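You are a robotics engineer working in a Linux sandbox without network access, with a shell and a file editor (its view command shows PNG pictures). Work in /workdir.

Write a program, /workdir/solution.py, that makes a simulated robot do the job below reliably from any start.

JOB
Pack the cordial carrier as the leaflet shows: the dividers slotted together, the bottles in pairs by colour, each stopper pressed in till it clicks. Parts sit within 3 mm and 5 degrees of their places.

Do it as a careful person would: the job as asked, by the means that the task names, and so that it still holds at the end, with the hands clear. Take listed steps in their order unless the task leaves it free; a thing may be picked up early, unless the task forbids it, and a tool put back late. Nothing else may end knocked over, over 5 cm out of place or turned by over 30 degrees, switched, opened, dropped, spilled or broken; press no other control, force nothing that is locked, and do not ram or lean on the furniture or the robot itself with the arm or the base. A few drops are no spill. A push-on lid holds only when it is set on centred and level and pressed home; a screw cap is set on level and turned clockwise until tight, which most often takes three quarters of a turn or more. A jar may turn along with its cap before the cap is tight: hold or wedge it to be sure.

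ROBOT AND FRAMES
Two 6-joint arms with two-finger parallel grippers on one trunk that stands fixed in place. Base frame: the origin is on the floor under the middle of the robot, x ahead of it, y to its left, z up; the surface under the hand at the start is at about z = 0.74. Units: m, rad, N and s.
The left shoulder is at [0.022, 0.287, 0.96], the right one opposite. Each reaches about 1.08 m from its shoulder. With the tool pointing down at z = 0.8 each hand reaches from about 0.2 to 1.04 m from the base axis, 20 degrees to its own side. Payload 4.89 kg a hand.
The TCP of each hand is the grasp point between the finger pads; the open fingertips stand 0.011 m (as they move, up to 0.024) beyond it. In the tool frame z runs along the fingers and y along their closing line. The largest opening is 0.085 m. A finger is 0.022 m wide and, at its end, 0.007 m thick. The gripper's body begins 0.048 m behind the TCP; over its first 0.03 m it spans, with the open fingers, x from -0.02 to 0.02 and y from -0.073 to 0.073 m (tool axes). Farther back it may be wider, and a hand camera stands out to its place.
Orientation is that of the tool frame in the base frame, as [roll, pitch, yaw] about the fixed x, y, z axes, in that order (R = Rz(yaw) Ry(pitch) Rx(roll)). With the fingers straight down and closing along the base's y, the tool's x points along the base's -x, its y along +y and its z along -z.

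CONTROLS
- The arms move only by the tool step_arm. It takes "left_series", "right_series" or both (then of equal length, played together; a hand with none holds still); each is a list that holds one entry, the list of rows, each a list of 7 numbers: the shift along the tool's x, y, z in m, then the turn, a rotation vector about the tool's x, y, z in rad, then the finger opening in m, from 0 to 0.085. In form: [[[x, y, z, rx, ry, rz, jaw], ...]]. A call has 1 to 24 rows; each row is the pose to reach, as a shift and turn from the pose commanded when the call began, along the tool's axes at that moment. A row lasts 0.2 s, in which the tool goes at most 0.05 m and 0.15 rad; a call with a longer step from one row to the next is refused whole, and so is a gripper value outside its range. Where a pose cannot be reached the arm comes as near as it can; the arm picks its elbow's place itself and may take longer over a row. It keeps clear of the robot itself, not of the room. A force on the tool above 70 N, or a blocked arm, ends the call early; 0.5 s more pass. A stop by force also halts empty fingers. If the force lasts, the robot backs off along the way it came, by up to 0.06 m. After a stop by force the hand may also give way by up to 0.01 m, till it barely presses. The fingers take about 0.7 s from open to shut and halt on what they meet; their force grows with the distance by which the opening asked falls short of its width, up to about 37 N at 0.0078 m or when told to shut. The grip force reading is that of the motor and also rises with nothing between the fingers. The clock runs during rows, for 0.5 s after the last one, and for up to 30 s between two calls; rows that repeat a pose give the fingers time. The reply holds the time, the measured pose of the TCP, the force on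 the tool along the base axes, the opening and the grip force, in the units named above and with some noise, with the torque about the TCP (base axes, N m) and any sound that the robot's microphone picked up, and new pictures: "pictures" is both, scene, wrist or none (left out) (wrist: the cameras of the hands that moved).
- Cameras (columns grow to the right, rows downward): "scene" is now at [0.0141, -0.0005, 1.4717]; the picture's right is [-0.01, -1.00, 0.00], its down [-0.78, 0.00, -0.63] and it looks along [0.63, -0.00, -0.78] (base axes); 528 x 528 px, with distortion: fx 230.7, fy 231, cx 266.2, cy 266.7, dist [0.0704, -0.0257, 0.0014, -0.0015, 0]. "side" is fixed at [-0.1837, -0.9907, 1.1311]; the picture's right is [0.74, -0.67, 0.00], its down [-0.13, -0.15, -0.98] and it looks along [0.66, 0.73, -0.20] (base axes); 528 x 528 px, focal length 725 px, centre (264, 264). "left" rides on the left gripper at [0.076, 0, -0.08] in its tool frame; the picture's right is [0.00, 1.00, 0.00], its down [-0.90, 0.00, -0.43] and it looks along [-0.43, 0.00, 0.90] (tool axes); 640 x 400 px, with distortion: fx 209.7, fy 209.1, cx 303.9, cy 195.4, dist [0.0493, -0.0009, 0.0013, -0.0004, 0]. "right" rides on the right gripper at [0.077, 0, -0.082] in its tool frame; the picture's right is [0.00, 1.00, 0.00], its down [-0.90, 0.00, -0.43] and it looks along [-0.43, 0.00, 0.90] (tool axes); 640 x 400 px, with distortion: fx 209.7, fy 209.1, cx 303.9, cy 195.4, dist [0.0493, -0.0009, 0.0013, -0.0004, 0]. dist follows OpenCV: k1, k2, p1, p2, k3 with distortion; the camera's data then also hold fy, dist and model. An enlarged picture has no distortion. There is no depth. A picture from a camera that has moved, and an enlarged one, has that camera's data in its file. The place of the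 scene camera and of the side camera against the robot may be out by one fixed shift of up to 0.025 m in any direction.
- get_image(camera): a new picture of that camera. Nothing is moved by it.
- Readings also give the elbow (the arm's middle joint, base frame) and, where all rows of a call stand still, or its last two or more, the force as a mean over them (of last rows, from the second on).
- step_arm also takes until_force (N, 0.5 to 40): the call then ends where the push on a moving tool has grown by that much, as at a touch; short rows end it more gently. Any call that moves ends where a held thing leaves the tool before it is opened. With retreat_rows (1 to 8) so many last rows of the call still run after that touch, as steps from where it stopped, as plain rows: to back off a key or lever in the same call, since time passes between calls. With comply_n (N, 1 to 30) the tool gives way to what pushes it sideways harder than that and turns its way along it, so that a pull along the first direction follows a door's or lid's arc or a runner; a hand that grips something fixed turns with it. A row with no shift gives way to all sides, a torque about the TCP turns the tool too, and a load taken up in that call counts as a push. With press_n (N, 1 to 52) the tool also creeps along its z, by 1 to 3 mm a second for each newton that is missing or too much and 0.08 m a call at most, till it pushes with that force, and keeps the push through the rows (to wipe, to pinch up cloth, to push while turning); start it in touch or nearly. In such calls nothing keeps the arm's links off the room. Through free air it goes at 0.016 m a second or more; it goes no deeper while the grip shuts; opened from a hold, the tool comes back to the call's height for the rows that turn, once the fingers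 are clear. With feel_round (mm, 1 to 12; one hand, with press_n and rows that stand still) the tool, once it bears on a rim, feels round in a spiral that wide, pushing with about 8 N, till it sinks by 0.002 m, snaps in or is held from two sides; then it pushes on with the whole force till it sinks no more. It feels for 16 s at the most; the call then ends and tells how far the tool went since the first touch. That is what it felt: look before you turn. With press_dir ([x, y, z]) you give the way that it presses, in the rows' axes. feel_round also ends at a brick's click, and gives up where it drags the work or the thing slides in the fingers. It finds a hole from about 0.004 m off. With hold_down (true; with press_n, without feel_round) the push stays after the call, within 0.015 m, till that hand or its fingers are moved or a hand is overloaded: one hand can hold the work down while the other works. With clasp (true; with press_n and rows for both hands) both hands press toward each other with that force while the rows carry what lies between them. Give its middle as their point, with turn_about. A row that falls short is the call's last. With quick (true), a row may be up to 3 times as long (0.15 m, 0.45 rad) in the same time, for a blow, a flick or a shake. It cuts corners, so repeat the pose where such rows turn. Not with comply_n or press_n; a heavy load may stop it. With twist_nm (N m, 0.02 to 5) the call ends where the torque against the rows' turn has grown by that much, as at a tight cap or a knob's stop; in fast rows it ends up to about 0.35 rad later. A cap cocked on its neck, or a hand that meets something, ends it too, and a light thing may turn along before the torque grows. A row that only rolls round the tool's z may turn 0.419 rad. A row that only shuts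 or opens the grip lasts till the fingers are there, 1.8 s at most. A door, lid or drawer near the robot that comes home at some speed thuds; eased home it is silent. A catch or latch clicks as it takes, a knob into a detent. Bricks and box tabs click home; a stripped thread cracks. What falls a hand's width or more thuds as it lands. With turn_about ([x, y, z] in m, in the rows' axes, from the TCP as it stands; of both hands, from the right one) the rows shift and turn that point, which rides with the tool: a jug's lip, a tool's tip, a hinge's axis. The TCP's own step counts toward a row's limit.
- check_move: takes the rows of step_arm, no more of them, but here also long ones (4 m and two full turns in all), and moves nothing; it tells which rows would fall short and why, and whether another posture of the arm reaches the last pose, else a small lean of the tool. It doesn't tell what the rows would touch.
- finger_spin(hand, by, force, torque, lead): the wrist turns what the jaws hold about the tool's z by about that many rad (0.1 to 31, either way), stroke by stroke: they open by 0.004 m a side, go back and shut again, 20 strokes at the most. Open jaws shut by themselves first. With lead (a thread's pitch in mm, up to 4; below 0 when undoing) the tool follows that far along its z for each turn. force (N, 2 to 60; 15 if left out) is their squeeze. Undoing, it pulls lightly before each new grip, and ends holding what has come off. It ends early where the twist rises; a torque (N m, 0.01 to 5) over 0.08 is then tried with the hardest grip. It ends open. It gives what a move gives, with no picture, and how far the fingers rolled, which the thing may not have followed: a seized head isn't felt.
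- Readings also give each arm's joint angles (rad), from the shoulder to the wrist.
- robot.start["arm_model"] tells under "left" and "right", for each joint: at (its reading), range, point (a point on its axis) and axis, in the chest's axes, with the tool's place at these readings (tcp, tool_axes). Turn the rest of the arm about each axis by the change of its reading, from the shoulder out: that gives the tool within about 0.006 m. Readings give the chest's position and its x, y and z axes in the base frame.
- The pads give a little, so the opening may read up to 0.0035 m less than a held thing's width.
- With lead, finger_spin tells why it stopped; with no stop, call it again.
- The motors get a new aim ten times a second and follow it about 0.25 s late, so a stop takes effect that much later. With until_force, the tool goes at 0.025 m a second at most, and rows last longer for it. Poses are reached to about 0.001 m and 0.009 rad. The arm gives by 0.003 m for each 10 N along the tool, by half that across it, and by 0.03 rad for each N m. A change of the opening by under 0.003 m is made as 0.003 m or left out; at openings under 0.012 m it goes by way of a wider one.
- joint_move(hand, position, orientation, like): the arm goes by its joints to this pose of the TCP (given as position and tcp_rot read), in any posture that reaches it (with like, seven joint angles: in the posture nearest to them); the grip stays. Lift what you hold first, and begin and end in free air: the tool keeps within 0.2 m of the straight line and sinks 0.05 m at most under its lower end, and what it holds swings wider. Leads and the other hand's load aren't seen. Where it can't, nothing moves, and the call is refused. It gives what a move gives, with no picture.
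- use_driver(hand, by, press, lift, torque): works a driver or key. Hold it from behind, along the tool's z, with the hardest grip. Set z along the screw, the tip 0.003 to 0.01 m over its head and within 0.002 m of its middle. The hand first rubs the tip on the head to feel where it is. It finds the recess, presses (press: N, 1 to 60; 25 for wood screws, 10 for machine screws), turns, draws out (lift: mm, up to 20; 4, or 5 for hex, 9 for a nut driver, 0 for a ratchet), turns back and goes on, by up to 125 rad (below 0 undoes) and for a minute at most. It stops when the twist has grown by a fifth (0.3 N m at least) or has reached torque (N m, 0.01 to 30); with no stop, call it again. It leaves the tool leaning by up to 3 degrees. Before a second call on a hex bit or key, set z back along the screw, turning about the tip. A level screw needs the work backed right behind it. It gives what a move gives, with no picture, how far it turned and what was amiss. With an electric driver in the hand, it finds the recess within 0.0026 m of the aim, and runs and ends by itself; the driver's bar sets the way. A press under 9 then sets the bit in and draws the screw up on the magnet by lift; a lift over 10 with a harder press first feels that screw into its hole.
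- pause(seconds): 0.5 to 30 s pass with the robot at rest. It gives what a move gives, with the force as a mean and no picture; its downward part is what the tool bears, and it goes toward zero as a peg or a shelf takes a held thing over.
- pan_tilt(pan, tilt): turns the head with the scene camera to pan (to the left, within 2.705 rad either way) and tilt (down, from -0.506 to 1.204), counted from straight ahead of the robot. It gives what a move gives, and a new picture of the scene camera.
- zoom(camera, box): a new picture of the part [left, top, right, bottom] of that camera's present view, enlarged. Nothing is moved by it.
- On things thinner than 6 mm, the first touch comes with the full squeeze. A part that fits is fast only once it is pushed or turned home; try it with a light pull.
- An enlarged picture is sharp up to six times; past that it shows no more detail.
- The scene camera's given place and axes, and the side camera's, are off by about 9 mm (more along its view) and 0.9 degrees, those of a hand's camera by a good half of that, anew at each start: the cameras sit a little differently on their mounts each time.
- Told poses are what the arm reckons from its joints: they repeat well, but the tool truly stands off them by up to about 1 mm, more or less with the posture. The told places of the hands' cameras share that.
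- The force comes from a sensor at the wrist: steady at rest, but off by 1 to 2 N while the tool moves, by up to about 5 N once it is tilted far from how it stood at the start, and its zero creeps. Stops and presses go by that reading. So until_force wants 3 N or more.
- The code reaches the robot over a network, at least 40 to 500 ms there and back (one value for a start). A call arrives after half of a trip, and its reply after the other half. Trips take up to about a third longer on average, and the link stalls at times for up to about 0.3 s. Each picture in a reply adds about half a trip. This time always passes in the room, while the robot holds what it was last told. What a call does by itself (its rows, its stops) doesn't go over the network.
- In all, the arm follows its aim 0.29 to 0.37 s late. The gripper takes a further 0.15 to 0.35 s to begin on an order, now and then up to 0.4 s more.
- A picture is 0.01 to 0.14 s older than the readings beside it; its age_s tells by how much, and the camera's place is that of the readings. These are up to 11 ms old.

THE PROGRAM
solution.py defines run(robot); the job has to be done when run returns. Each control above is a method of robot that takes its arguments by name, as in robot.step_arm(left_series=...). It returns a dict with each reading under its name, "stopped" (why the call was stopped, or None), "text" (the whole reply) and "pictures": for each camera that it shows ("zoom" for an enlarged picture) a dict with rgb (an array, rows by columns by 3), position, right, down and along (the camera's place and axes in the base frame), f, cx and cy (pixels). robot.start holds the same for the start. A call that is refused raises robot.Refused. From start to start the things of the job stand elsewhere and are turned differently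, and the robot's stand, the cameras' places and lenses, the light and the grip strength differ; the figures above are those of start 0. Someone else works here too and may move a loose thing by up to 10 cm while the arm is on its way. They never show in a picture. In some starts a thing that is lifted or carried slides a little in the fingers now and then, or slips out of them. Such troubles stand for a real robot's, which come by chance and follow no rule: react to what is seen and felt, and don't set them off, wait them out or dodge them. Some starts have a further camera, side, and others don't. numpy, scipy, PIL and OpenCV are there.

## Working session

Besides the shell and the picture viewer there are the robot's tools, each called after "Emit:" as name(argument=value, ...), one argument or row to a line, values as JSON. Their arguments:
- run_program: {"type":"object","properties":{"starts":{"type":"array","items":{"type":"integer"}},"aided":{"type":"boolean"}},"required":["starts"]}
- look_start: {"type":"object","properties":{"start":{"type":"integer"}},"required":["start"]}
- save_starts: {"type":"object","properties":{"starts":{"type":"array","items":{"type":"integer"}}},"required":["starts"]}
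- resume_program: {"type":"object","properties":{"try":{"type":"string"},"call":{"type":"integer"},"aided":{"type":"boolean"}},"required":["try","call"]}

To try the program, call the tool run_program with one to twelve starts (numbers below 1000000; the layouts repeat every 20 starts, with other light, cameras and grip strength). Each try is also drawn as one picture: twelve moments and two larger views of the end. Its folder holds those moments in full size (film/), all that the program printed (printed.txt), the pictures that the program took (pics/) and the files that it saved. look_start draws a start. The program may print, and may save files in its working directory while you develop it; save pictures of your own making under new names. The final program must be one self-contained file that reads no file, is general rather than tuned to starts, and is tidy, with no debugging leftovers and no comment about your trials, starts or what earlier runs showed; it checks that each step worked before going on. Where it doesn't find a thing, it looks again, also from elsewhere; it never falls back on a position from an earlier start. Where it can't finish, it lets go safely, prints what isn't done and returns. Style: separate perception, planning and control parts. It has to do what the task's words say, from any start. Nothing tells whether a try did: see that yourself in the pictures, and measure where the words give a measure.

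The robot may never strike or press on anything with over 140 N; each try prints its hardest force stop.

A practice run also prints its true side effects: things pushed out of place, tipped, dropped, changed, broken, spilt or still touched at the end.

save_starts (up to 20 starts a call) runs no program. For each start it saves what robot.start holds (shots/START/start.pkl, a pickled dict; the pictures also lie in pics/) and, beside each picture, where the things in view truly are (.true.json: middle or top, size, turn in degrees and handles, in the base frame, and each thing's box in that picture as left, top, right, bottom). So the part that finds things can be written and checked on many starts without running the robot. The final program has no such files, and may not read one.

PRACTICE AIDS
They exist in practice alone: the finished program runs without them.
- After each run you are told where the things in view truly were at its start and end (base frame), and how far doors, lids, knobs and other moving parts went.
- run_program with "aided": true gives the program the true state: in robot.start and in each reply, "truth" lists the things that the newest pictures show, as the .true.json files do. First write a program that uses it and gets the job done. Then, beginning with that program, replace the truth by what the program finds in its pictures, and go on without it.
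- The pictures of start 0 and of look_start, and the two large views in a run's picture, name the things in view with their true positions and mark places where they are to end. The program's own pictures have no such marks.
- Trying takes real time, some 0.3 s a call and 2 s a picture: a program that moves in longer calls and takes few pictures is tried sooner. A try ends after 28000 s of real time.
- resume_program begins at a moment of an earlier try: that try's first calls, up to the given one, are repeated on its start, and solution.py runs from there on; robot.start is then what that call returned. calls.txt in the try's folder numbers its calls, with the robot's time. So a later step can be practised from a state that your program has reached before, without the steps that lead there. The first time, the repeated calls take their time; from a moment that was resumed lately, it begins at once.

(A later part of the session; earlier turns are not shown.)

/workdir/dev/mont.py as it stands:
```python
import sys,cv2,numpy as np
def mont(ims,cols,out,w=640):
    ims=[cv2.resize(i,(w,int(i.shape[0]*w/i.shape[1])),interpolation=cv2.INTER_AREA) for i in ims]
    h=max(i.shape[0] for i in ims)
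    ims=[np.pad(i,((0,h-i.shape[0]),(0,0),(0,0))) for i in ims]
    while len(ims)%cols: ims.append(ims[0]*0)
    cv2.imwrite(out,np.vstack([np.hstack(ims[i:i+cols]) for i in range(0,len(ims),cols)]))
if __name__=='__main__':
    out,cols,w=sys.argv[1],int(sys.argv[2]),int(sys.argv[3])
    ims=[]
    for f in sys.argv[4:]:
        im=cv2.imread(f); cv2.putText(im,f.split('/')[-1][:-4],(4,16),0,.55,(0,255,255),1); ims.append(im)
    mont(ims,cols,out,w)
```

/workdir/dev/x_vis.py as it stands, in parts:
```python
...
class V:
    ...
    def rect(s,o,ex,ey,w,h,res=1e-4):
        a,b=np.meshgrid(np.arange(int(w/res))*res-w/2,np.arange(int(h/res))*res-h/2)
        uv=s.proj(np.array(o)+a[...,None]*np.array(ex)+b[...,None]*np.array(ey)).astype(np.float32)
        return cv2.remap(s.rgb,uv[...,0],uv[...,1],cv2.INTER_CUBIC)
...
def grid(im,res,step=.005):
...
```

```bash
cd /workdir; for d in runs/008_*; do echo $d; cut -c1-230 $d/log.txt | sed -e 's/, /,/g' -e "s/heard: //g"; done
```

```text
runs/008_start14
   short 1 [-0.2,1.9,-0.3,-1.6,0.0,3.6] -> [-0.   2.1 60. ] [-0.7,-0.2,1.3] [0.04,-0.11,0.0]
   short 0 [0.3,-1.0,-0.2,-1.6,0.0,3.6] -> [ 0.6 -0.7  0.1] [-0.2,-0.1,1.4] [0.03,-0.04,0.0]
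   short 0 [0.1,2.0,0.1,-1.6,2.0,-1.6] -> [ 0.   2.2 59.8] [-0.8,0.1,1.6] [0.0,-0.14,0.0]
   short 1 [0.4,-1.2,-0.2,-1.6,2.0,-1.6] -> [ 0.3 -0.9  0. ] [-1.8,-0.7,7.3] [-0.02,0.02,0.0]
   handle 3 [-1.7,-0.4,0.5,-0.2,-2.0,0.6] -> [-1.4  0.1  0. ] [-1.4,-0.6,7.4] [-0.03,-0.02,-0.01]
SLID elder [ 1.6 -6.8 -0.1] 6
runs/008_start18
   short 3 [0.3,2.8,0.1,-3.6,2.0,0.4] -> [ 0.1  2.7 59.7] [-0.2,-0.2,1.1] [0.06,-0.03,0.01]
   short 3 [-0.8,-1.4,-0.2,-3.6,2.0,-0.4] -> [ 0.2 -1.5  0. ] [-0.2,0.2,0.9] [-0.03,-0.07,0.02]
   short 1 [-0.1,2.3,0.5,-3.6,0.0,1.6] -> [ 0.1  2.2 59.6] [0.1,0.5,1.2] [-0.06,0.0,0.01]
   short 0 [-0.3,-0.9,-0.3,-3.6,0.0,1.6] -> [ 0.4 -1.5 -0.1] [0.0,0.3,1.6] [-0.06,0.03,0.03]
SLID handle [  5.7  -0.2 -23.6] 5
   handle 1 [-2.3,0.1,-0.5,-0.2,2.0,-3.6] -> [-1.4 -0.1 63.2] [0.0,0.6,0.2] [-0.1,0.02,0.01]
   handle 3 [0.9,-0.7,-0.2,-0.2,-2.0,1.6] -> [ 1.1 -1.1 62.5] [0.5,0.3,1.0] [-0.05,-0.03,0.0]
   handle 0 [-0.3,-0.1,0.4,-0.2,-3.0,-0.4] -> [ 0.5  0.  62.6] [0.6,0.9,1.3] [-0.1,-0.03,0.02]
  down elder [ 0.4  0.2 67.9]
STOP 208.7 [0.5589 0.3544 1.0251] stopped in row 4 (left hand): the held thing left the tool; the commanded pose is now the measured one []
LOST rose t 4.099999999999994 from [0.56  0.355 0.81 ] hand [0.558 0.355 0.963] ([0.564,0.34,0.81],0)
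  down rose [ 0.3 -0.2 -4.1]
  down rose [ 0.4  0.1 68.1]
  down sloe [ 0.1  0.1 -4.1]
SLID sloe [ 2.5 -2.1  0.7] 3
  down sloe [ 3.  -1.3 69.4]
  cork [ 0.7  0.  -3.3] [] [  0.5  -0.1 -16. ] [0.5,0.1,0.5] [] False
  cork [ 0.3  0.3 -3.7] [] [ 0.9  0.5 -7.2] [-2.9,-1.9,18.6] [] False
  cork [ 0.4  0.  -3.7] [] [ -0.1   0.  -15.5] [0.4,0.0,0.9] [] False
  cork [ 0.9 -0.6 -4.5] [] [ 1.1  0.3 -7.2] [-2.5,0.5,17.9] [] False
runs/008_start19
   short 1 [0.1,2.0,-0.1,-1.6,3.0,0.6] -> [-0.1  1.9  0. ] [-1.5,-1.3,7.2] [0.03,0.02,-0.03]
   short 0 [0.1,-2.5,-0.1,-1.6,2.0,1.6] -> [ 0.  -2.4 59.8] [-0.4,-0.3,1.2] [0.04,-0.07,0.0]
   short 3 [-0.6,1.0,-0.3,3.6,-3.0,5.6] -> [ 0.   1.  -0.1] [-0.6,-0.7,6.7] [0.0,0.07,-0.02]
   handle 1 [1.5,-0.1,0.1,1.8,-2.0,-3.6] -> [ 1.8 -0.2 59.8] [0.2,-0.5,1.3] [0.04,0.02,-0.02]
   handle 2 [-1.3,-0.3,-0.0,1.8,-2.0,-3.6] -> [-0.9  0.2  0.2] [0.5,0.1,0.6] [-0.05,0.04,0.0]
runs/008_start32
   short 2 [-0.3,2.0,0.1,3.6,2.0,1.6] -> [-0.5  1.8 54.3] [0.3,0.4,1.2] [-0.08,0.05,0.03]
   short 1 [-0.4,-0.9,0.2,3.6,2.0,1.6] -> [-0.7 -0.9 -0.1] [0.5,0.1,1.5] [-0.03,0.02,0.02]
   short 3 [-0.4,2.6,-0.4,3.6,0.0,3.6] -> [ 0.   2.7 59.6] [-0.4,-0.4,1.5] [0.04,-0.07,0.01]
   short 1 [-0.1,-1.0,0.0,3.6,0.0,3.6] -> [ 0.5 -0.8  0. ] [1.4,0.2,2.2] [-0.05,0.18,0.04]
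   handle 3 [-1.5,0.3,-0.6,1.8,0.0,-3.6] -> [-1.8  0.9 54.5] [1.0,0.2,1.1] [-0.01,0.04,0.0]
   handle 0 [0.6,-0.2,-0.4,1.8,0.0,-3.6] -> [ 0.9 -0.1  0. ] [0.1,-0.6,6.4] [-0.03,0.2,0.03]
SLID rose [1.9 0.3 0.1] 1
SLID rose [ 57.3   0.  -67.8] 0
  down rose [-0.7 -0.4 -4.7]
runs/008_start35
SLID short [-0.3  0.3 -7. ] 0
   short 2 [0.4,1.9,0.1,1.6,3.0,1.6] -> [-0.1  1.9 54.5] [0.7,-1.4,2.6] [0.21,0.09,0.04]
   short 3 [-0.2,-1.1,0.1,1.6,3.0,1.6] -> [-0.1 -0.8  0. ] [1.9,-1.0,6.9] [0.07,0.17,0.02]
   short 3 [1.1,2.3,0.9,1.6,0.0,1.6] -> [ 1.   2.2 59.7] [0.1,-0.2,1.2] [0.05,0.04,0.01]
   short 3 [0.0,-0.8,0.6,3.6,-5.0,1.6] -> [ 1.1 -1.1  0.1] [-0.1,-0.8,6.7] [0.03,0.23,0.02]
   handle 1 [-1.9,0.4,-0.4,3.8,-3.0,-1.6] -> [-1.5  0.9 54.9] [0.1,-0.6,1.6] [0.05,-0.06,0.01]
   handle 0 [0.5,0.0,-0.0,3.8,-3.0,-1.6] -> [1.1 0.2 0. ] [0.0,-0.7,1.8] [0.02,-0.02,0.02]
SLID elder [-0.3  0.7 -1.9] 1
SLID sloe [ 1.7 -0.4  0.9] 1
SLID sloe [ 0.6  2.8 -0.3] 0
SLID cork [-0.1 -0.2 -2.2] 1
  cork [-0.5 -0.   0.9] [] [ 0.5  0.2 -0.4] [-3.8,-2.0,21.2] ['snap'] False
  cork [ 0.6 -0.1  1.5] [] [1.1 0.1 0.9] [-1.6,-1.4,21.7] [] False
  cork [0.6 0.  1.1] [] [ 0.3  0.1 -0.6] [-0.9,-2.8,20.2] ['snap'] False
  cork [ 0.6 -0.2  1.1] [] [0.7 0.1 0.6] [-0.4,-2.3,21.7] [] False
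runs/008_start5
   short 1 [0.2,2.3,-0.2,3.6,4.0,-0.4] -> [ 0.4  2.3 59.8] [0.5,-0.3,1.3] [0.04,0.05,0.0]
   short 2 [0.2,-1.3,0.4,3.6,2.0,0.4] -> [ 0.1 -1.4  0.1] [-0.4,-0.2,0.2] [0.04,-0.09,0.0]
   short 1 [0.3,2.3,-0.3,3.6,-2.0,1.6] -> [ 0.   2.  59.6] [0.8,0.2,0.9] [0.02,0.09,0.0]
   short 0 [-0.1,-0.8,0.3,3.6,-2.0,1.6] -> [ 0.6 -0.9 -0.3] [0.5,-0.1,0.8] [0.03,0.12,0.02]
   handle 1 [-2.0,-0.2,0.0,-3.2,0.0,3.6] -> [-1.4  1.1 54.7] [0.7,0.6,0.8] [-0.08,0.03,-0.01]
   handle 3 [-0.3,0.4,0.4,-3.2,0.0,3.6] -> [ 0.1  0.4 54.5] [0.1,0.3,0.8] [-0.01,-0.01,0.0]
   handle 1 [0.0,-0.4,0.0,-3.2,0.0,3.6] -> [ 0.  -0.2  0. ] [0.0,0.1,6.7] [-0.12,0.14,0.0]
  cork [-0.4  0.7 13.6] [] [ 0.5  0.7 13.2] [-1.6,-1.4,23.1] [] False
  cork [0.4 0.2 1.3] [] [0.3 0.3 0.8] [0.3,-0.2,20.5] [] False
  cork [ 0.6 -0.6  0.8] [] [ 1.8  0.1 -0.4] [0.6,-1.8,19.5] ['snap'] False
runs/008_start9
   short 3 [-0.2,2.2,0.4,3.6,0.0,1.6] -> [-0.3  2.  60. ] [0.1,-0.2,0.7] [0.07,-0.08,0.01]
   short 0 [0.1,-1.1,-0.2,3.6,0.0,1.6] -> [ 0.1 -0.8  0. ] [-0.9,-0.8,6.9] [-0.02,0.12,0.02]
   short 2 [0.1,1.8,-0.2,-3.6,2.0,-1.6] -> [ 0.2  1.5 54.5] [0.0,-0.5,0.9] [0.06,-0.06,0.01]
   short 0 [-0.1,-0.5,0.4,-3.6,2.0,-1.6] -> [-0.2 -0.5  0.1] [0.8,0.1,1.5] [0.02,0.11,0.04]
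   handle 3 [-1.8,-0.2,-1.0,-0.2,-4.0,1.6] -> [-1.8  0.4  0. ] [0.2,-0.4,1.2] [0.07,0.05,0.02]
SLID elder [ 0.4 -7.6  0.8] 6
```

```bash
cd /workdir; tail -n 7 runs/008_start9/calls.txt | cut -c1-200; python3 - <<'E'
import pickle,numpy as np
np.set_printoptions(precision=3,suppress=True,linewidth=150)
for s in (9,14,19,32):
    L=pickle.load(open(f'runs/008_start{s}/log.pkl','rb'))
    for p in L[-2:]: print(s,p['tag'],p['time'],p['pose'])
L=pickle.load(open(f'runs/008_start18/log.pkl','rb'))
for i,p in enumerate(L[29:40]):
    print(i+29,p['tag'],p['time'],p['pose'][:3],[(x['name'][:8],x['centre'],x['tilt']) for x in p['truth'] if 'carrier' in x['name'][-8:] or 'handle' in x['name']])
E
python3 dev/mont.py pics/a.png 3 528 runs/008_start9/film/11* runs/008_start14/film/11* runs/008_start32/film/11*
```

```text
115 190.7 s zoom
116 193.6 s step_arm
117 195.2 s step_arm
118 196.7 s step_arm
119 199.9 s step_arm
120 200.1 s zoom
121 201.3 s step_arm
9 elder_pre 190.5 [ 0.694  0.391  0.917 -0.002  0.     0.   ]
9 elder_held 199.9 [ 0.793  0.153  1.031  0.004 -0.016 -0.11 ]
14 elder_pre 195.6 [ 0.76   0.34   0.917 -0.002 -0.003  0.001]
14 elder_held 205.8 [ 0.85   0.099  1.035  0.002 -0.014 -0.091]
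19 elder_pre 219.7 [ 0.744  0.192  0.917 -0.002 -0.003 -0.002]
19 elder_held 229.5 [ 0.787  0.074  1.031 -0.002  0.002 -0.006]
32 mouth 330.4 [ 0.797 -0.171  0.979 -0.004 -0.004 -0.005]
32 cork_held 330.4 [ 0.797 -0.171  0.979 -0.004 -0.004 -0.005]
29 cork_b 88.2 [ 0.619 -0.144  0.927] [('handle d', [0.725, -0.13, 0.818], 0)]
30 short_pre 91.2 [ 0.591 -0.05   0.861] [('handle d', [0.725, -0.13, 0.818], 0)]
31 short_held 99.5 [0.621 0.133 0.894] [('handle d', [0.725, -0.13, 0.818], 0), ('bottle c', [0.62, 0.105, 0.786], 0)]
32 short_pre 120.9 [ 0.59  -0.11   0.862] [('handle d', [0.725, -0.13, 0.818], 0)]
33 short_held 129.0 [0.62  0.077 0.895] [('handle d', [0.725, -0.13, 0.818], 0), ('bottle c', [0.62, 0.104, 0.786], 0)]
34 handle_pre 147.8 [ 0.726 -0.13   0.924] [('handle d', [0.725, -0.13, 0.818], 0)]
35 handle_held 156.6 [0.62  0.105 0.956] [('handle d', [0.625, 0.105, 0.872], 5), ('bottle c', [0.565, 0.119, 0.786], 0)]
36 divs 177.3 [0.629 0.105 1.011] [('handle d', [0.546, 0.104, 0.824], 90), ('bottle c', [0.563, 0.121, 0.786], 0)]
37 elder_pre 186.5 [0.539 0.268 0.916] [('handle d', [0.546, 0.104, 0.824], 90), ('bottle c', [0.563, 0.121, 0.786], 0)]
38 elder_held 195.1 [0.592 0.161 0.95 ] [('handle d', [0.546, 0.104, 0.824], 90), ('bottle c', [0.563, 0.121, 0.786], 0)]
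39 rose_pre 201.9 [0.56  0.355 0.917] [('handle d', [0.546, 0.104, 0.824], 90), ('bottle c', [0.563, 0.121, 0.786], 0)]
```

View /workdir/pics/a.png

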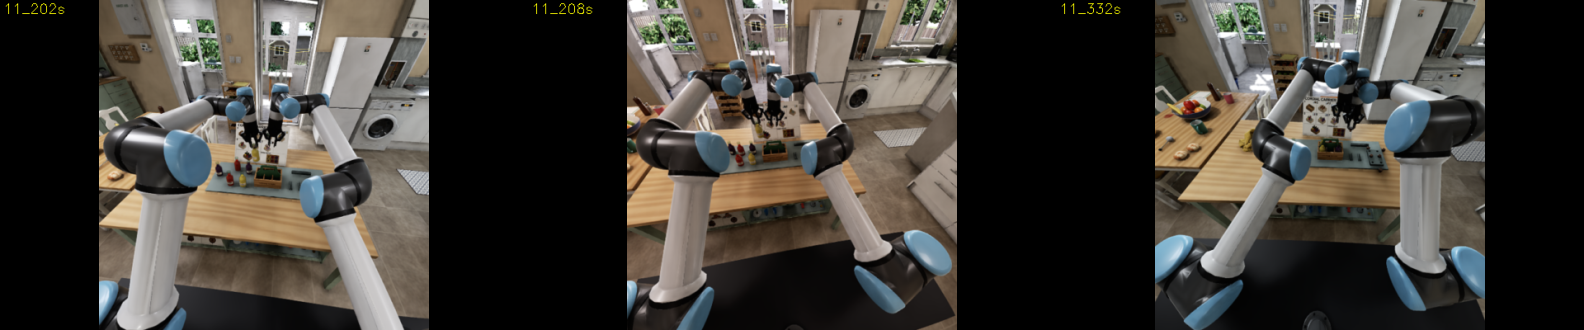

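```bash
cd /workdir; python3 - <<'E'
import pickle,numpy as np,sys,cv2,glob
sys.path.insert(0,'dev')
from x_vis import *
from mont import mont
np.set_printoptions(precision=3,suppress=True,linewidth=150)
L=pickle.load(open(f'runs/008_start32/log.pkl','rb'))
ims=[]
for i,p in enumerate(L):
    if p['tag'].startswith('rose'): print(i,p['tag'],p['time'],p['pose'][:3],p['width'],[(x['centre']) for x in p['truth'] if 'rose' in x['name']]); last=p
for d in glob.glob('runs/008*'):
    L=pickle.load(open(d+'/log.pkl','rb'))
    H=[p for p in L if p['tag']=='hand']
    if len(H)==3 and not ims:
        print(d)
        for p in H:
            p['rgb']=cv2.imdecode(p['rgb'],1); v=V(p); ex=np.array(p['right'])
            ims.append(grid((255*(v.rect(p['pose'][:3]+[0,0,.12],ex,[0,0,-1],.26,.34,5e-4)/255.)**.55).astype(np.uint8),5e-4,.02)[...,::-1].copy()); print(p['pose'],ex)
ims.append(cv2.imdecode(last['rgb'],1)[...,::-1].copy())
mont(ims,4,'pics/a.png',480)
E
```

```text
41 rose_pre 237.0 [0.697 0.22  0.917] 0.0395 [[0.697, 0.22, 0.81], [0.788, 0.213, 0.81]]
42 rose_held 246.5 [ 0.794 -0.041  1.029] 0.0227 [[0.796, -0.041, 0.967], [0.788, 0.213, 0.81]]
43 rose_pre 259.2 [ 0.794 -0.044  1.025] 0.04 [[0.798, -0.045, 0.818], [0.788, 0.213, 0.81]]
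44 rose_held 285.1 [ 0.742 -0.045  0.95 ] 0.0285 [[0.798, -0.045, 0.818], [0.788, 0.216, 0.81]]
runs/008_start35
[ 0.5   -0.3    1.    -0.733 -0.002  0.002] [ 0.805 -0.594  0.   ]
[ 0.5   -0.3    1.     0.835  0.003  0.004] [ 0.805 -0.594  0.   ]
[ 0.5   -0.3    1.    -0.73   0.005  0.002] [ 0.805 -0.594  0.   ]
```

View /workdir/pics/a.png

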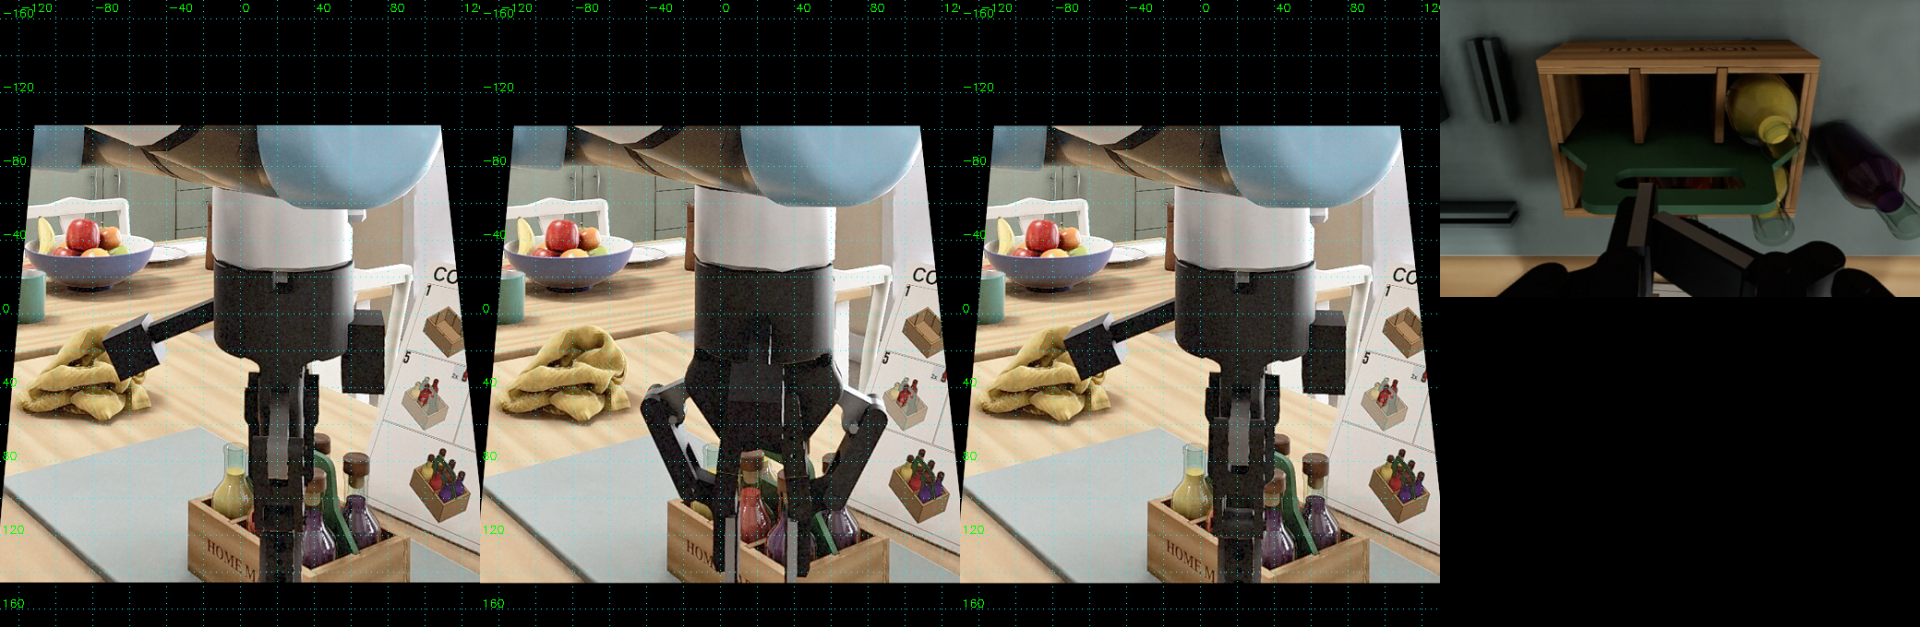

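```bash
cd /workdir && ls && ls dev runs && cat dev/collect.py
```

```text
__pycache__
dev
pics
runs
shots
solution.py
start0
tt.py
dev:
c1.py
c2.py
collect.py
last.sh
m0r.npy
mont.py
show.py
x_base.py
x_vis.py

runs:
002_start0
003_start0
004_start0
005_start0
006_start2
006_start4
007_start0
008_start14
008_start18
008_start19
008_start32
008_start35
008_start5
008_start9
import numpy as np, cv2, pickle, time
from scipy.spatial.transform import Rotation as Rot
DOWN=np.diag([-1.,1.,-1.])
def rot(q): return Rot.from_euler('ZYX',q[3:6]).as_matrix()@DOWN
def P(p,yaw=0,pitch=0,roll=0): return np.r_[p,np.radians([yaw,pitch,roll])]
CAM=np.array([.0765,0,-.081]); CR=np.array([[0,-.902,-.4317],[1,0,0],[0,-.4317,.902]])
class B:
    def __init__(s,robot):
        s.r=robot; s.last=robot.start; s.jaw={h:.085 for h in('left','right')}; s.log=[]; s.yaw={h:0 for h in s.jaw}; s.f=open('log.txt','w')
        s.K={h:robot.start['pictures'][h] for h in s.jaw}; s.T=robot.start['truth']
    def pose(s,h):
        e=Rot.from_matrix(Rot.from_euler('xyz',s.last[h+'_tcp_rot']).as_matrix()@DOWN).as_euler('ZYX')
        e[0]=s.yaw[h]+(e[0]-s.yaw[h]+np.pi)%(2*np.pi)-np.pi
        return np.r_[s.last[h+'_position'],e]
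    def go(s,h,*W,jaw=None,step=.04,hold=0,**kw):
        if jaw is not None: s.jaw[h]=jaw
        a=s.pose(h); path=[]
        for w in W or [a]:
            n=max(1,int(np.ceil(max(np.linalg.norm(w[:3]-a[:3])/step,np.linalg.norm(w[3:]-a[3:])/.12))))
            path+=[a+(w-a)*i/n for i in range(1,n+1)]; a=w
        path+=[a]*hold
        k=int(np.ceil(len(path)/22))
        for part in np.array_split(np.array(path),k):
            a=s.pose(h); R0=rot(a)
            rows=[[*(R0.T@(w[:3]-a[:3])),*Rot.from_matrix(R0.T@rot(w)).as_rotvec(),s.jaw[h]] for w in part]
            s.last=s.r.step_arm(**{h+'_series':[np.array(rows).tolist()]},pictures='none',**kw)
            s.yaw[h]=part[-1][3]
            if s.last['stopped']:
                if 'as much as was asked' not in s.last['stopped']: s.say('STOP',s.last['time'],s.pose(h)[:3],s.last['stopped'][:150],s.extra())
                break
        return s.last['stopped']
    def settle(s,h,w):
        for i in range(3):
            a=s.pose(h); R0=rot(a)
            d=np.r_[np.round(R0.T@(w[:3]-a[:3])/.001)*.001,np.round(Rot.from_matrix(R0.T@rot(w)).as_rotvec()/.00873)*.00873]
            if not d.any(): return i
            s.last=s.r.step_arm(**{h+'_series':[[[*map(float,d),s.jaw[h]]]*2]},pictures='none')
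        return 3
    def push(s,h,d,step=.004,**kw):
        n=int(np.ceil(abs(d)/step)); s.last=s.r.step_arm(**{h+'_series':[[[0,0,d*i/n,0,0,0,s.jaw[h]] for i in range(1,n+1)]]},pictures='none',**kw)
    def extra(s): return [x[:150] for x in s.last['text'].split('\n') if not x.startswith(('time','left','right','chest','head','stopped','truth'))]
    def snap(s,h,c=None,rad=.05,tag=''):
        q=s.pose(h); R=rot(q); K=s.K[h]
        if c is None: r=s.r.get_image(camera=h); p=dict(r['pictures'][h])
        else:
            d=CR.T@(R.T@(np.array(c)-q[:3])-CAM); u=K['cx']+K['f']*d[0]/d[2]; v=K['cy']+K['f']*d[1]/d[2]
            hh=np.clip(K['f']*rad/d[2],33.4,199); u=np.clip(u,hh*1.6,640-hh*1.6); v=np.clip(v,hh,400-hh)
            r=s.r.zoom(camera=h,box=[int(u-hh*1.6),int(v-hh),int(u+hh*1.6),int(v+hh)]); p=dict(r['pictures']['zoom'])
        p.update(tag=tag,hand=h,pose=q,width=s.last[h+'_width'],truth=r.get('truth'),time=s.last['time'])
        p['rgb']=cv2.imencode('.png',p['rgb'])[1]
        if p['truth']: s.T=p['truth']
        s.log.append(p); return p
    def save(s): pickle.dump(s.log,open('log.pkl','wb'))
    def say(s,*a): print(*a,file=s.f,flush=True)
    def vp(s,c,dist,yaw=0,pitch=0,roll=0,off=14):
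        q=P(c,yaw,pitch,roll); a=np.radians(off); q[:3]-=rot(q)@(CAM+dist*np.array([-np.sin(a),0,np.cos(a)])); return q
    def look(s,h,c,dist,rad,tag,**k):
        s.go(h,s.vp(c,dist,**k),hold=2); return s.snap(h,c if rad else None,rad,tag)
SG=[1]
def up(q,z): q=q.copy(); q[2]=z; return q
def run(robot):
    b=B(robot)
    try: job(robot,b)
    finally: b.save()
def job(robot,b):
    th=lambda t:t['things'] if isinstance(t,dict) else t
    all0=th(b.T)
    hd=[x for x in all0 if x['name']=='handle divider'][0]
    o=np.array([hd['centre'][0]-.105,hd['centre'][1]+.235,0])
    def near(name,p):
        c=[x for x in th(b.T) if name in x['name']]
        c.sort(key=lambda x:np.linalg.norm(np.array(x['centre'])-p))
        return c[0] if c else None
    park={'left':P([.45,.55,1.1]),'right':P([.45,-.55,1.1])}
    b.go('right',park['right'])
    for h,sg in(('left',1),('right',-1)):
        b.look(h,o+[.02,0,.75],.42,None,'wide',off=8)
        for yaw,pitch,roll in[(0,0,0),(-70*sg,0,0),(70*sg,0,0),(0,-20,0),(0,22,0)]:
            b.look(h,o+[0,0,.82],.24,.115,'cal',yaw=yaw,pitch=pitch,roll=roll)
        b.go(h,up(b.vp(o+[0,0,.82],.24),1.05))
        for d in([-.06,.25],[.06,.42]):
            b.look(h,o+[d[0],sg*d[1],.75],.38,.22,'survey',off=8)
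        for x in all0:
            c=np.array(x['centre'])
            if h=='right' and 'cork' in x['name']:
                b.look(h,c,.27,.035,'cork_a',off=0); b.look(h,c,.27,.035,'cork_b',off=25)
            if h=='left' and 'gift' in x['name'] and x['tilt']>3:
                b.look(h,c,.27,.09,'lying_a',off=0); b.look(h,c,.27,.09,'lying_b',off=25)
        if h=='left': b.go(h,up(b.pose(h),1.1),park[h])
    def carry(h,name,p,yaw,gz,jaw,lift,dst,dz,rad,force=8):
      for attempt in range(3):
        q=b.pose(h); b.go(h,up(q,max(lift,q[2])),P([p[0],p[1],max(lift,q[2])],yaw),P([p[0],p[1],p[2]+gz+.045],yaw),jaw=jaw,hold=2)
        b.snap(h,p,rad,name+'_pre'); 
        if not b.log[-1]['truth']: b.snap(h,tag='full'); b.log[-2]['truth']=b.T; b.log.pop()
        x=near(name,p)
        if x is None or np.linalg.norm(np.array(x['centre'])-p)>.002:
            b.say('MOVED',b.last['time'],name,p,x and (x['centre'],x['tilt']))
            if x is None or x['tilt']>3: return
            p=np.array(x['centre']); continue
        if b.go(h,P(p+[0,0,gz],yaw),step=.01,hold=1,until_force=8): b.say('BLOCKED',name); continue
        b.go(h,jaw=0,hold=1)
        if b.last[h+'_width']<.003: b.say('MISS',name); b.go(h,jaw=jaw); continue
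        g=b.pose(h)[:3]-p; t0=b.last['time']
        if name=='cork': view=b.vp(dst,.19,off=0); view[2]=max(view[2],lift)
        else: view=P(dst+[0,0,gz+dz],yaw)
        if b.go(h,P(p+[0,0,gz+.025],yaw),step=.012) or b.go(h,P([p[0],p[1],lift],yaw),up(view,max(lift,view[2])),view,hold=2) or b.last[h+'_width']<.003:
            q=b.pose(h); b.go(h,up(q,1.05),jaw=jaw); b.snap(h,tag='lost'); x=near(name,q[:3]-g)
            b.say('LOST',name,'t',b.last['time']-t0,'from',p,'hand',(q[:3]-g).round(3),x and (x['centre'],x['tilt']))
            if x is None or x['tilt']>3: return
            p=np.array(x['centre']); continue
        q=b.pose(h)
        if name=='cork': b.snap(h,dst,.03,'mouth'); b.snap(h,q[:3]-g,.02,name+'_held')
        else: b.snap(h,q[:3]-g,rad,name+'_held')
        if not b.log[-1]['truth']: b.snap(h,tag='full'); b.log[-2]['truth']=b.T; b.log.pop()
        x=near(name,q[:3]-g); e=np.array(x['centre'])-q[:3]+g
        if abs(e).max()>.0014 or x['tilt']>1: b.say('SLID',name,(e*1000).round(1),x['tilt']); g=g-e
        goal=P(dst+g,yaw); pre=goal+[0,0,dz-(.003 if name!='cork' else 0),0,0,0]
        if name=='cork': b.go(h,up(pre,view[2]),pre,hold=1)
        if name in('short','handle'):
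            for off in(.002,.001,0):
                v=rot(pre)[:,1]*off*SG[0]; SG[0]*=-1; w=pre+[*v,0,0,0]; b.go(h,w,hold=1); n=b.settle(h,w); e=((b.pose(h)-pre)*1000).round(1).tolist()
                b.push(h,b.pose(h)[2]-goal[2]+.004,until_force=8); d=((b.pose(h)-goal)[:3]*1000).round(1)
                b.say('  ',name,n,e,'->',d,b.last[h+'_contact_force'],b.last[h+'_ft_torque'])
                if d[2]<2: break
                b.push(h,b.pose(h)[2]-pre[2],step=.02)
        elif name=='cork':
            b.settle(h,pre); b.push(h,b.pose(h)[2]-goal[2]+.004,until_force=6); d=((b.pose(h)-goal)[:3]*1000).round(1); x1=b.extra()
            b.push(h,.012,step=.001,until_force=28); b.say('  cork',d,x1,((b.pose(h)-goal)[:3]*1000).round(1),b.last[h+'_contact_force'],b.extra(),bool(b.last['stopped']))
        else:
            b.go(h,goal-[0,0,.004,0,0,0],step=.005,until_force=force); d=((b.pose(h)-goal)[:3]*1000).round(1)
            if abs(d[2])>1.5: b.say('  down',name,d)
        b.go(h,jaw=jaw,hold=1); b.go(h,up(b.pose(h),lift)); return
    h='right'
    for y0,y1 in((-.155,.028),(-.215,-.028)):
        carry(h,'short',o+[-.03,y0,.782],0,.034,.025,.905,o+[0,y1,.79],.07,.075)
    b.go(h,up(b.pose(h),.99))
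    carry(h,'handle',o+[.105,-.235,.818],90,.06,.025,.97,o+[0,0,.826],.07,.125)
    b.look(h,o+[0,0,.82],.28,.115,'divs')
    b.go(h,up(b.pose(h),1.1),park[h])
    h='left'
    for name,y in(('elder',.056),('rose',0),('sloe',-.056)):
        bs=[x for x in all0 if name in x['name']]
        for x,dx in zip(bs,(.028,-.028)):
            if x['tilt']>3: continue
            carry(h,name,np.array(x['centre']),0,.062,.04,1.03,o+[dx,y,.818],.07,.07)
    b.go(h,up(b.pose(h),1.1),park[h])
    h='right'
    b.look(h,o+[0,0,.86],.22,.095,'mouths',off=0); b.snap(h,tag='full')
    bs=[x for x in th(b.T) if 'gift' in x['name'] and abs(x['centre'][1]-o[1])<.08]
    cs=[x for x in all0 if 'cork' in x['name'] and x['tilt']<3]
    for c,x in zip(cs,bs[::-1]):
        carry(h,'cork',np.array(c['centre']),0,.0275,.036,.96,np.array([*x['centre'][:2],.877]),.022,.03,force=6)
    b.look(h,o+[0,0,.86],.22,.095,'end',off=0); b.look(h,o+[0,0,.86],.25,.11,'end',off=25,pitch=-15)
    b.go(h,up(b.pose(h),1.1),park[h])
    if 'side' in robot.start['pictures']:
      for yaw,jaw in((-42,.025),(48,.025),(-42,.06)):
        b.go('right',P([.5,-.3,1.0],yaw),jaw=jaw,hold=3); K=robot.start['pictures']['side']; d=np.array([K['right'],K['down'],K['along']])@(np.array([.5,-.3,1.11])-K['position']); u=K['cx']+K['f']*d[0]/d[2]; v=K['cy']+K['f']*d[1]/d[2]
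        if 120<u<408 and 120<v<408:
          p=dict(robot.zoom(camera='side',box=[int(u-120),int(v-120),int(u+120),int(v+120)])['pictures']['zoom']); p.update(tag='hand',hand='scene',pose=b.pose('right'),width=jaw,rgb=cv2.imencode('.png',p['rgb'])[1]); b.log.append(p)
    b.go('right',park['right'])
    K=robot.start['pictures']['scene']; d=np.array([K['right'],K['down'],K['along']])@(o+[.29,-.11,.86]-K['position']); u=K['cx']+K['f']*d[0]/d[2]; v=K['cy']+K['f']*d[1]/d[2]
    p=dict(robot.zoom(camera='scene',box=[int(u-50),int(v-50),int(u+50),int(v+50)])['pictures']['zoom']); p.update(tag='leaf',hand='scene',rgb=cv2.imencode('.png',p['rgb'])[1]); b.log.append(p)
```

```bash
cd /workdir && cat dev/x_vis.py dev/c1.py dev/mont.py dev/show.py dev/last.sh tt.py
```

```text
import numpy as np, cv2, pickle
from scipy.spatial.transform import Rotation as Rot
from scipy.optimize import least_squares
from scipy.ndimage import map_coordinates
PIX=0.5
class V:
    def __init__(s,p):
        s.p=p; s.rgb=p['rgb']; s.f=p['f']; s.c=np.array([p['cx'],p['cy']])-PIX
        if 'dist' in p:
            K=np.array([[p['f'],0,s.c[0]],[0,p['fy'],s.c[1]],[0,0,1]]); K2=K.copy(); K2[1,1]=p['f']
            s.rgb=cv2.undistort(s.rgb,K,np.array(p['dist']),None,K2)
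        R=np.array([p['right'],p['down'],p['along']]).T; u,_,vt=np.linalg.svd(R); s.R0=u@vt; s.p0=np.array(p['position'])
        s.m=np.zeros(6); s.im=cv2.GaussianBlur(s.rgb.astype(np.float32),(0,0),.8)
    def cam(s,m=None):
        m=s.m if m is None else m
        return s.p0+s.R0@m[:3], s.R0@Rot.from_rotvec(m[3:]).as_matrix()
    def proj(s,P,m=None):
        o,R=s.cam(m); q=(np.asarray(P)-o)@R
        return q[...,:2]/q[...,2:]*s.f+s.c
    def ray(s,uv):
        o,R=s.cam(); d=np.r_[(np.array(uv)-s.c)/s.f,1]; return o,R@d
    def onz(s,uv,z):
        o,d=s.ray(uv); return o+d*(z-o[2])/d[2]
    def rect(s,o,ex,ey,w,h,res=1e-4):
        a,b=np.meshgrid(np.arange(int(w/res))*res-w/2,np.arange(int(h/res))*res-h/2)
        uv=s.proj(np.array(o)+a[...,None]*np.array(ex)+b[...,None]*np.array(ey)).astype(np.float32)
        return cv2.remap(s.rgb,uv[...,0],uv[...,1],cv2.INTER_CUBIC)
def search(v,uv,n,rng):
    t=np.arange(-rng,rng+.01,.5); q=uv[:,None]+t[None,:,None]*n[:,None]
    pr=np.stack([map_coordinates(v.im[...,c],[q[...,1],q[...,0]],order=1,mode='nearest') for c in range(3)],-1)
    g=np.linalg.norm(pr[:,2:]-pr[:,:-2],axis=2); t=t[1:-1]
    k=np.argmax(g[:,1:-1],1)+1; i=np.arange(len(k)); a,b,c=g[i,k-1],g[i,k],g[i,k+1]
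    off=t[k]+.25*np.clip((a-c)/(a-2*b+c-1e-6),-1,1)
    H,W=v.rgb.shape[:2]
    ok=(b>6)&(uv[:,0]>rng)&(uv[:,0]<W-rng)&(uv[:,1]>rng)&(uv[:,1]<H-rng)
    return uv+off[:,None]*n,ok
def grid(im,res,step=.005):
    im=im.copy(); h,w=im.shape[:2]
    for k in range(-40,41):
        x=int(round(w/2+k*step/res)); y=int(round(h/2+k*step/res))
        if 0<=x<w:
            im[::6,x]=(0,255,255)
            if k%2==0: cv2.putText(im,f'{k*step*1000:.0f}',(x+2,12),0,.4,(0,255,0),1)
        if 0<=y<h:
            im[y,::6]=(0,255,255)
            if k%2==0: cv2.putText(im,f'{k*step*1000:.0f}',(2,y-2),0,.4,(0,255,0),1)
    return im
import sys; sys.path.insert(0,'dev')
from x_vis import *
from scipy.spatial import ConvexHull
def search2(v,uv,n,rng):
    t=np.arange(-rng-2,rng+2.01,.5); q=uv[:,None]+t[None,:,None]*n[:,None]
    pr=np.stack([map_coordinates(v.im[...,c],[q[...,1],q[...,0]],order=1,mode='nearest') for c in range(3)],-1)
    w=(pr[...,0]-pr[...,2])/(pr.sum(-1)+30)
    g=(w[:,:-4]-w[:,4:])*(w[:,4:]<.04); t=t[2:-2]
    k=np.argmax(g[:,1:-1],1)+1; i=np.arange(len(k)); ok=g[i,k]>.08
    uv=uv+t[k][:,None]*n
    q,ok2=search(v,uv,n,2)
    return q,ok&ok2
def calib(vs,c0,z=.821):
    C=np.array([[a*.062,b*.09,c] for a in(-1,1) for b in(-1,1) for c in(0,-.07)])
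    def tf(x,P):
        a=x[2]; R=np.array([[np.cos(a),-np.sin(a),0],[np.sin(a),np.cos(a),0],[0,0,1]])
        return P@R.T+[x[0],x[1],x[3]]
    x=np.r_[c0,0,z,np.zeros(6)]
    for rng in(30,15,8,4,3,2.5):
        obs=[]
        for v in vs:
            uv=v.proj(tf(x,C),x[4:]); h=ConvexHull(uv).vertices; P=[];N=[]
            for a,b in zip(h,np.roll(h,-1)):
                d=uv[b]-uv[a]; k=max(2,int(np.linalg.norm(d)/10))
                for t in np.linspace(.05,.95,k): P.append(C[a]+t*(C[b]-C[a])); N.append(np.array([d[1],-d[0]])/np.linalg.norm(d))
            P=np.array(P);N=np.array(N)
            q,ok=search2(v,v.proj(tf(x,P),x[4:]),N,rng); obs.append((P[ok],q[ok],N[ok]))
        def res(x): return np.concatenate([((v.proj(tf(x,P),x[4:])-q)*n).sum(1) for v,(P,q,n) in zip(vs,obs)])
        r=least_squares(res,x,loss='cauchy',f_scale=max(.4,rng/8),x_scale=1e-3); x=r.x
    print(x.round(5),np.median(abs(r.fun)),len(r.fun))
    for v,(P,q,n) in zip(vs,obs):
        e=((v.proj(tf(x,P),x[4:])-q)*n).sum(1); print('  ',len(e),np.median(e).round(2),np.median(abs(e)).round(2))
    return x
if __name__=='__main__':
    L=pickle.load(open('runs/003_start0/log.pkl','rb')); vs=[V(p) for p in L]
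    x=calib(vs[:9],[.67,-.045])
    for v in vs: v.m=x[4:]
    im=grid(vs[0].rect([x[0],x[1],x[3]],[0,1,0],[1,0,0],.19,.13,1.5e-4),1.5e-4)
    cv2.imwrite('pics/a.png',im[...,::-1]); np.save('dev/m0r.npy',x)
import sys,cv2,numpy as np
def mont(ims,cols,out,w=640):
    ims=[cv2.resize(i,(w,int(i.shape[0]*w/i.shape[1])),interpolation=cv2.INTER_AREA) for i in ims]
    h=max(i.shape[0] for i in ims)
    ims=[np.pad(i,((0,h-i.shape[0]),(0,0),(0,0))) for i in ims]
    while len(ims)%cols: ims.append(ims[0]*0)
    cv2.imwrite(out,np.vstack([np.hstack(ims[i:i+cols]) for i in range(0,len(ims),cols)]))
if __name__=='__main__':
    out,cols,w=sys.argv[1],int(sys.argv[2]),int(sys.argv[3])
    ims=[]
    for f in sys.argv[4:]:
        im=cv2.imread(f); cv2.putText(im,f.split('/')[-1][:-4],(4,16),0,.55,(0,255,255),1); ims.append(im)
    mont(ims,cols,out,w)
import sys,pickle,cv2,numpy as np; sys.path.insert(0,'/workdir/dev')
from mont import mont
L=pickle.load(open(sys.argv[1]+'/log.pkl','rb'))
if len(sys.argv)<3: print(' '.join(f"{i}:{p['tag']}" for i,p in enumerate(L) if '_full' not in p['tag'])); sys.exit()
cols,w=int(sys.argv[2]),int(sys.argv[3]); ims=[]
for i in sys.argv[4:]:
    p=L[int(i)]; p['rgb']=cv2.imdecode(p['rgb'],1) if p['rgb'].ndim<3 else p['rgb']; im=p['rgb'][:400,:,::-1].copy() if p['hand']!='scene' else p['rgb'][:,:,::-1].copy(); cv2.putText(im,f"{i} {p['tag']}",(4,16),0,.55,(0,255,255),1); ims.append(im)
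mont(ims,cols,'/workdir/pics/a.png',w)
ls -dt /workdir/runs/* | head -1
import json,pickle,glob,sys,numpy as np
def things(s):
    T={}
    for c in ['scene','left','right','side']:
        try: t=json.load(open(f'shots/{s}/pics/000_{c}.true.json'))['things']
        except: continue
        for x in t: T[(x['name'],tuple(x['centre']))]=x
    return list(T.values())
if __name__=='__main__':
  for s in range(20):
    T=things(s)
    h=[x for x in T if x['name']=='handle divider'][0]
    a=np.radians(h['yaw']+90); R=np.array([[np.cos(a),-np.sin(a)],[np.sin(a),np.cos(a)]])
    o=np.array(h['centre'][:2])-R@[0.105,-0.235]
    f=lambda x:(R.T@(np.array(x['centre'][:2])-o)*1000).round().astype(int).tolist()
    print(s,'o',o.round(3),'yaw',h['yaw']+90,'z',h['foot_top_z'][0], set(x['name'] for x in T if 'bottle' not in x['name'][-6:] and 'cork' not in x['name'] and 'divider' not in x['name']))
    print('   C',' '.join(f"{f(x)}z{x['centre'][2]*1000-740:.0f}"+(f"t{x['tilt']}" if x['tilt'] else '') for x in T if 'cork' in x['name']).replace(', ',','))
    print('   B',' '.join(f"{x['name'][0]}{f(x)}"+(f"t{x['tilt']}y{x['yaw']:.0f}z{x['centre'][2]}" if x['tilt'] else '') for x in T if 'gift' in x['name']).replace(', ',','))
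```

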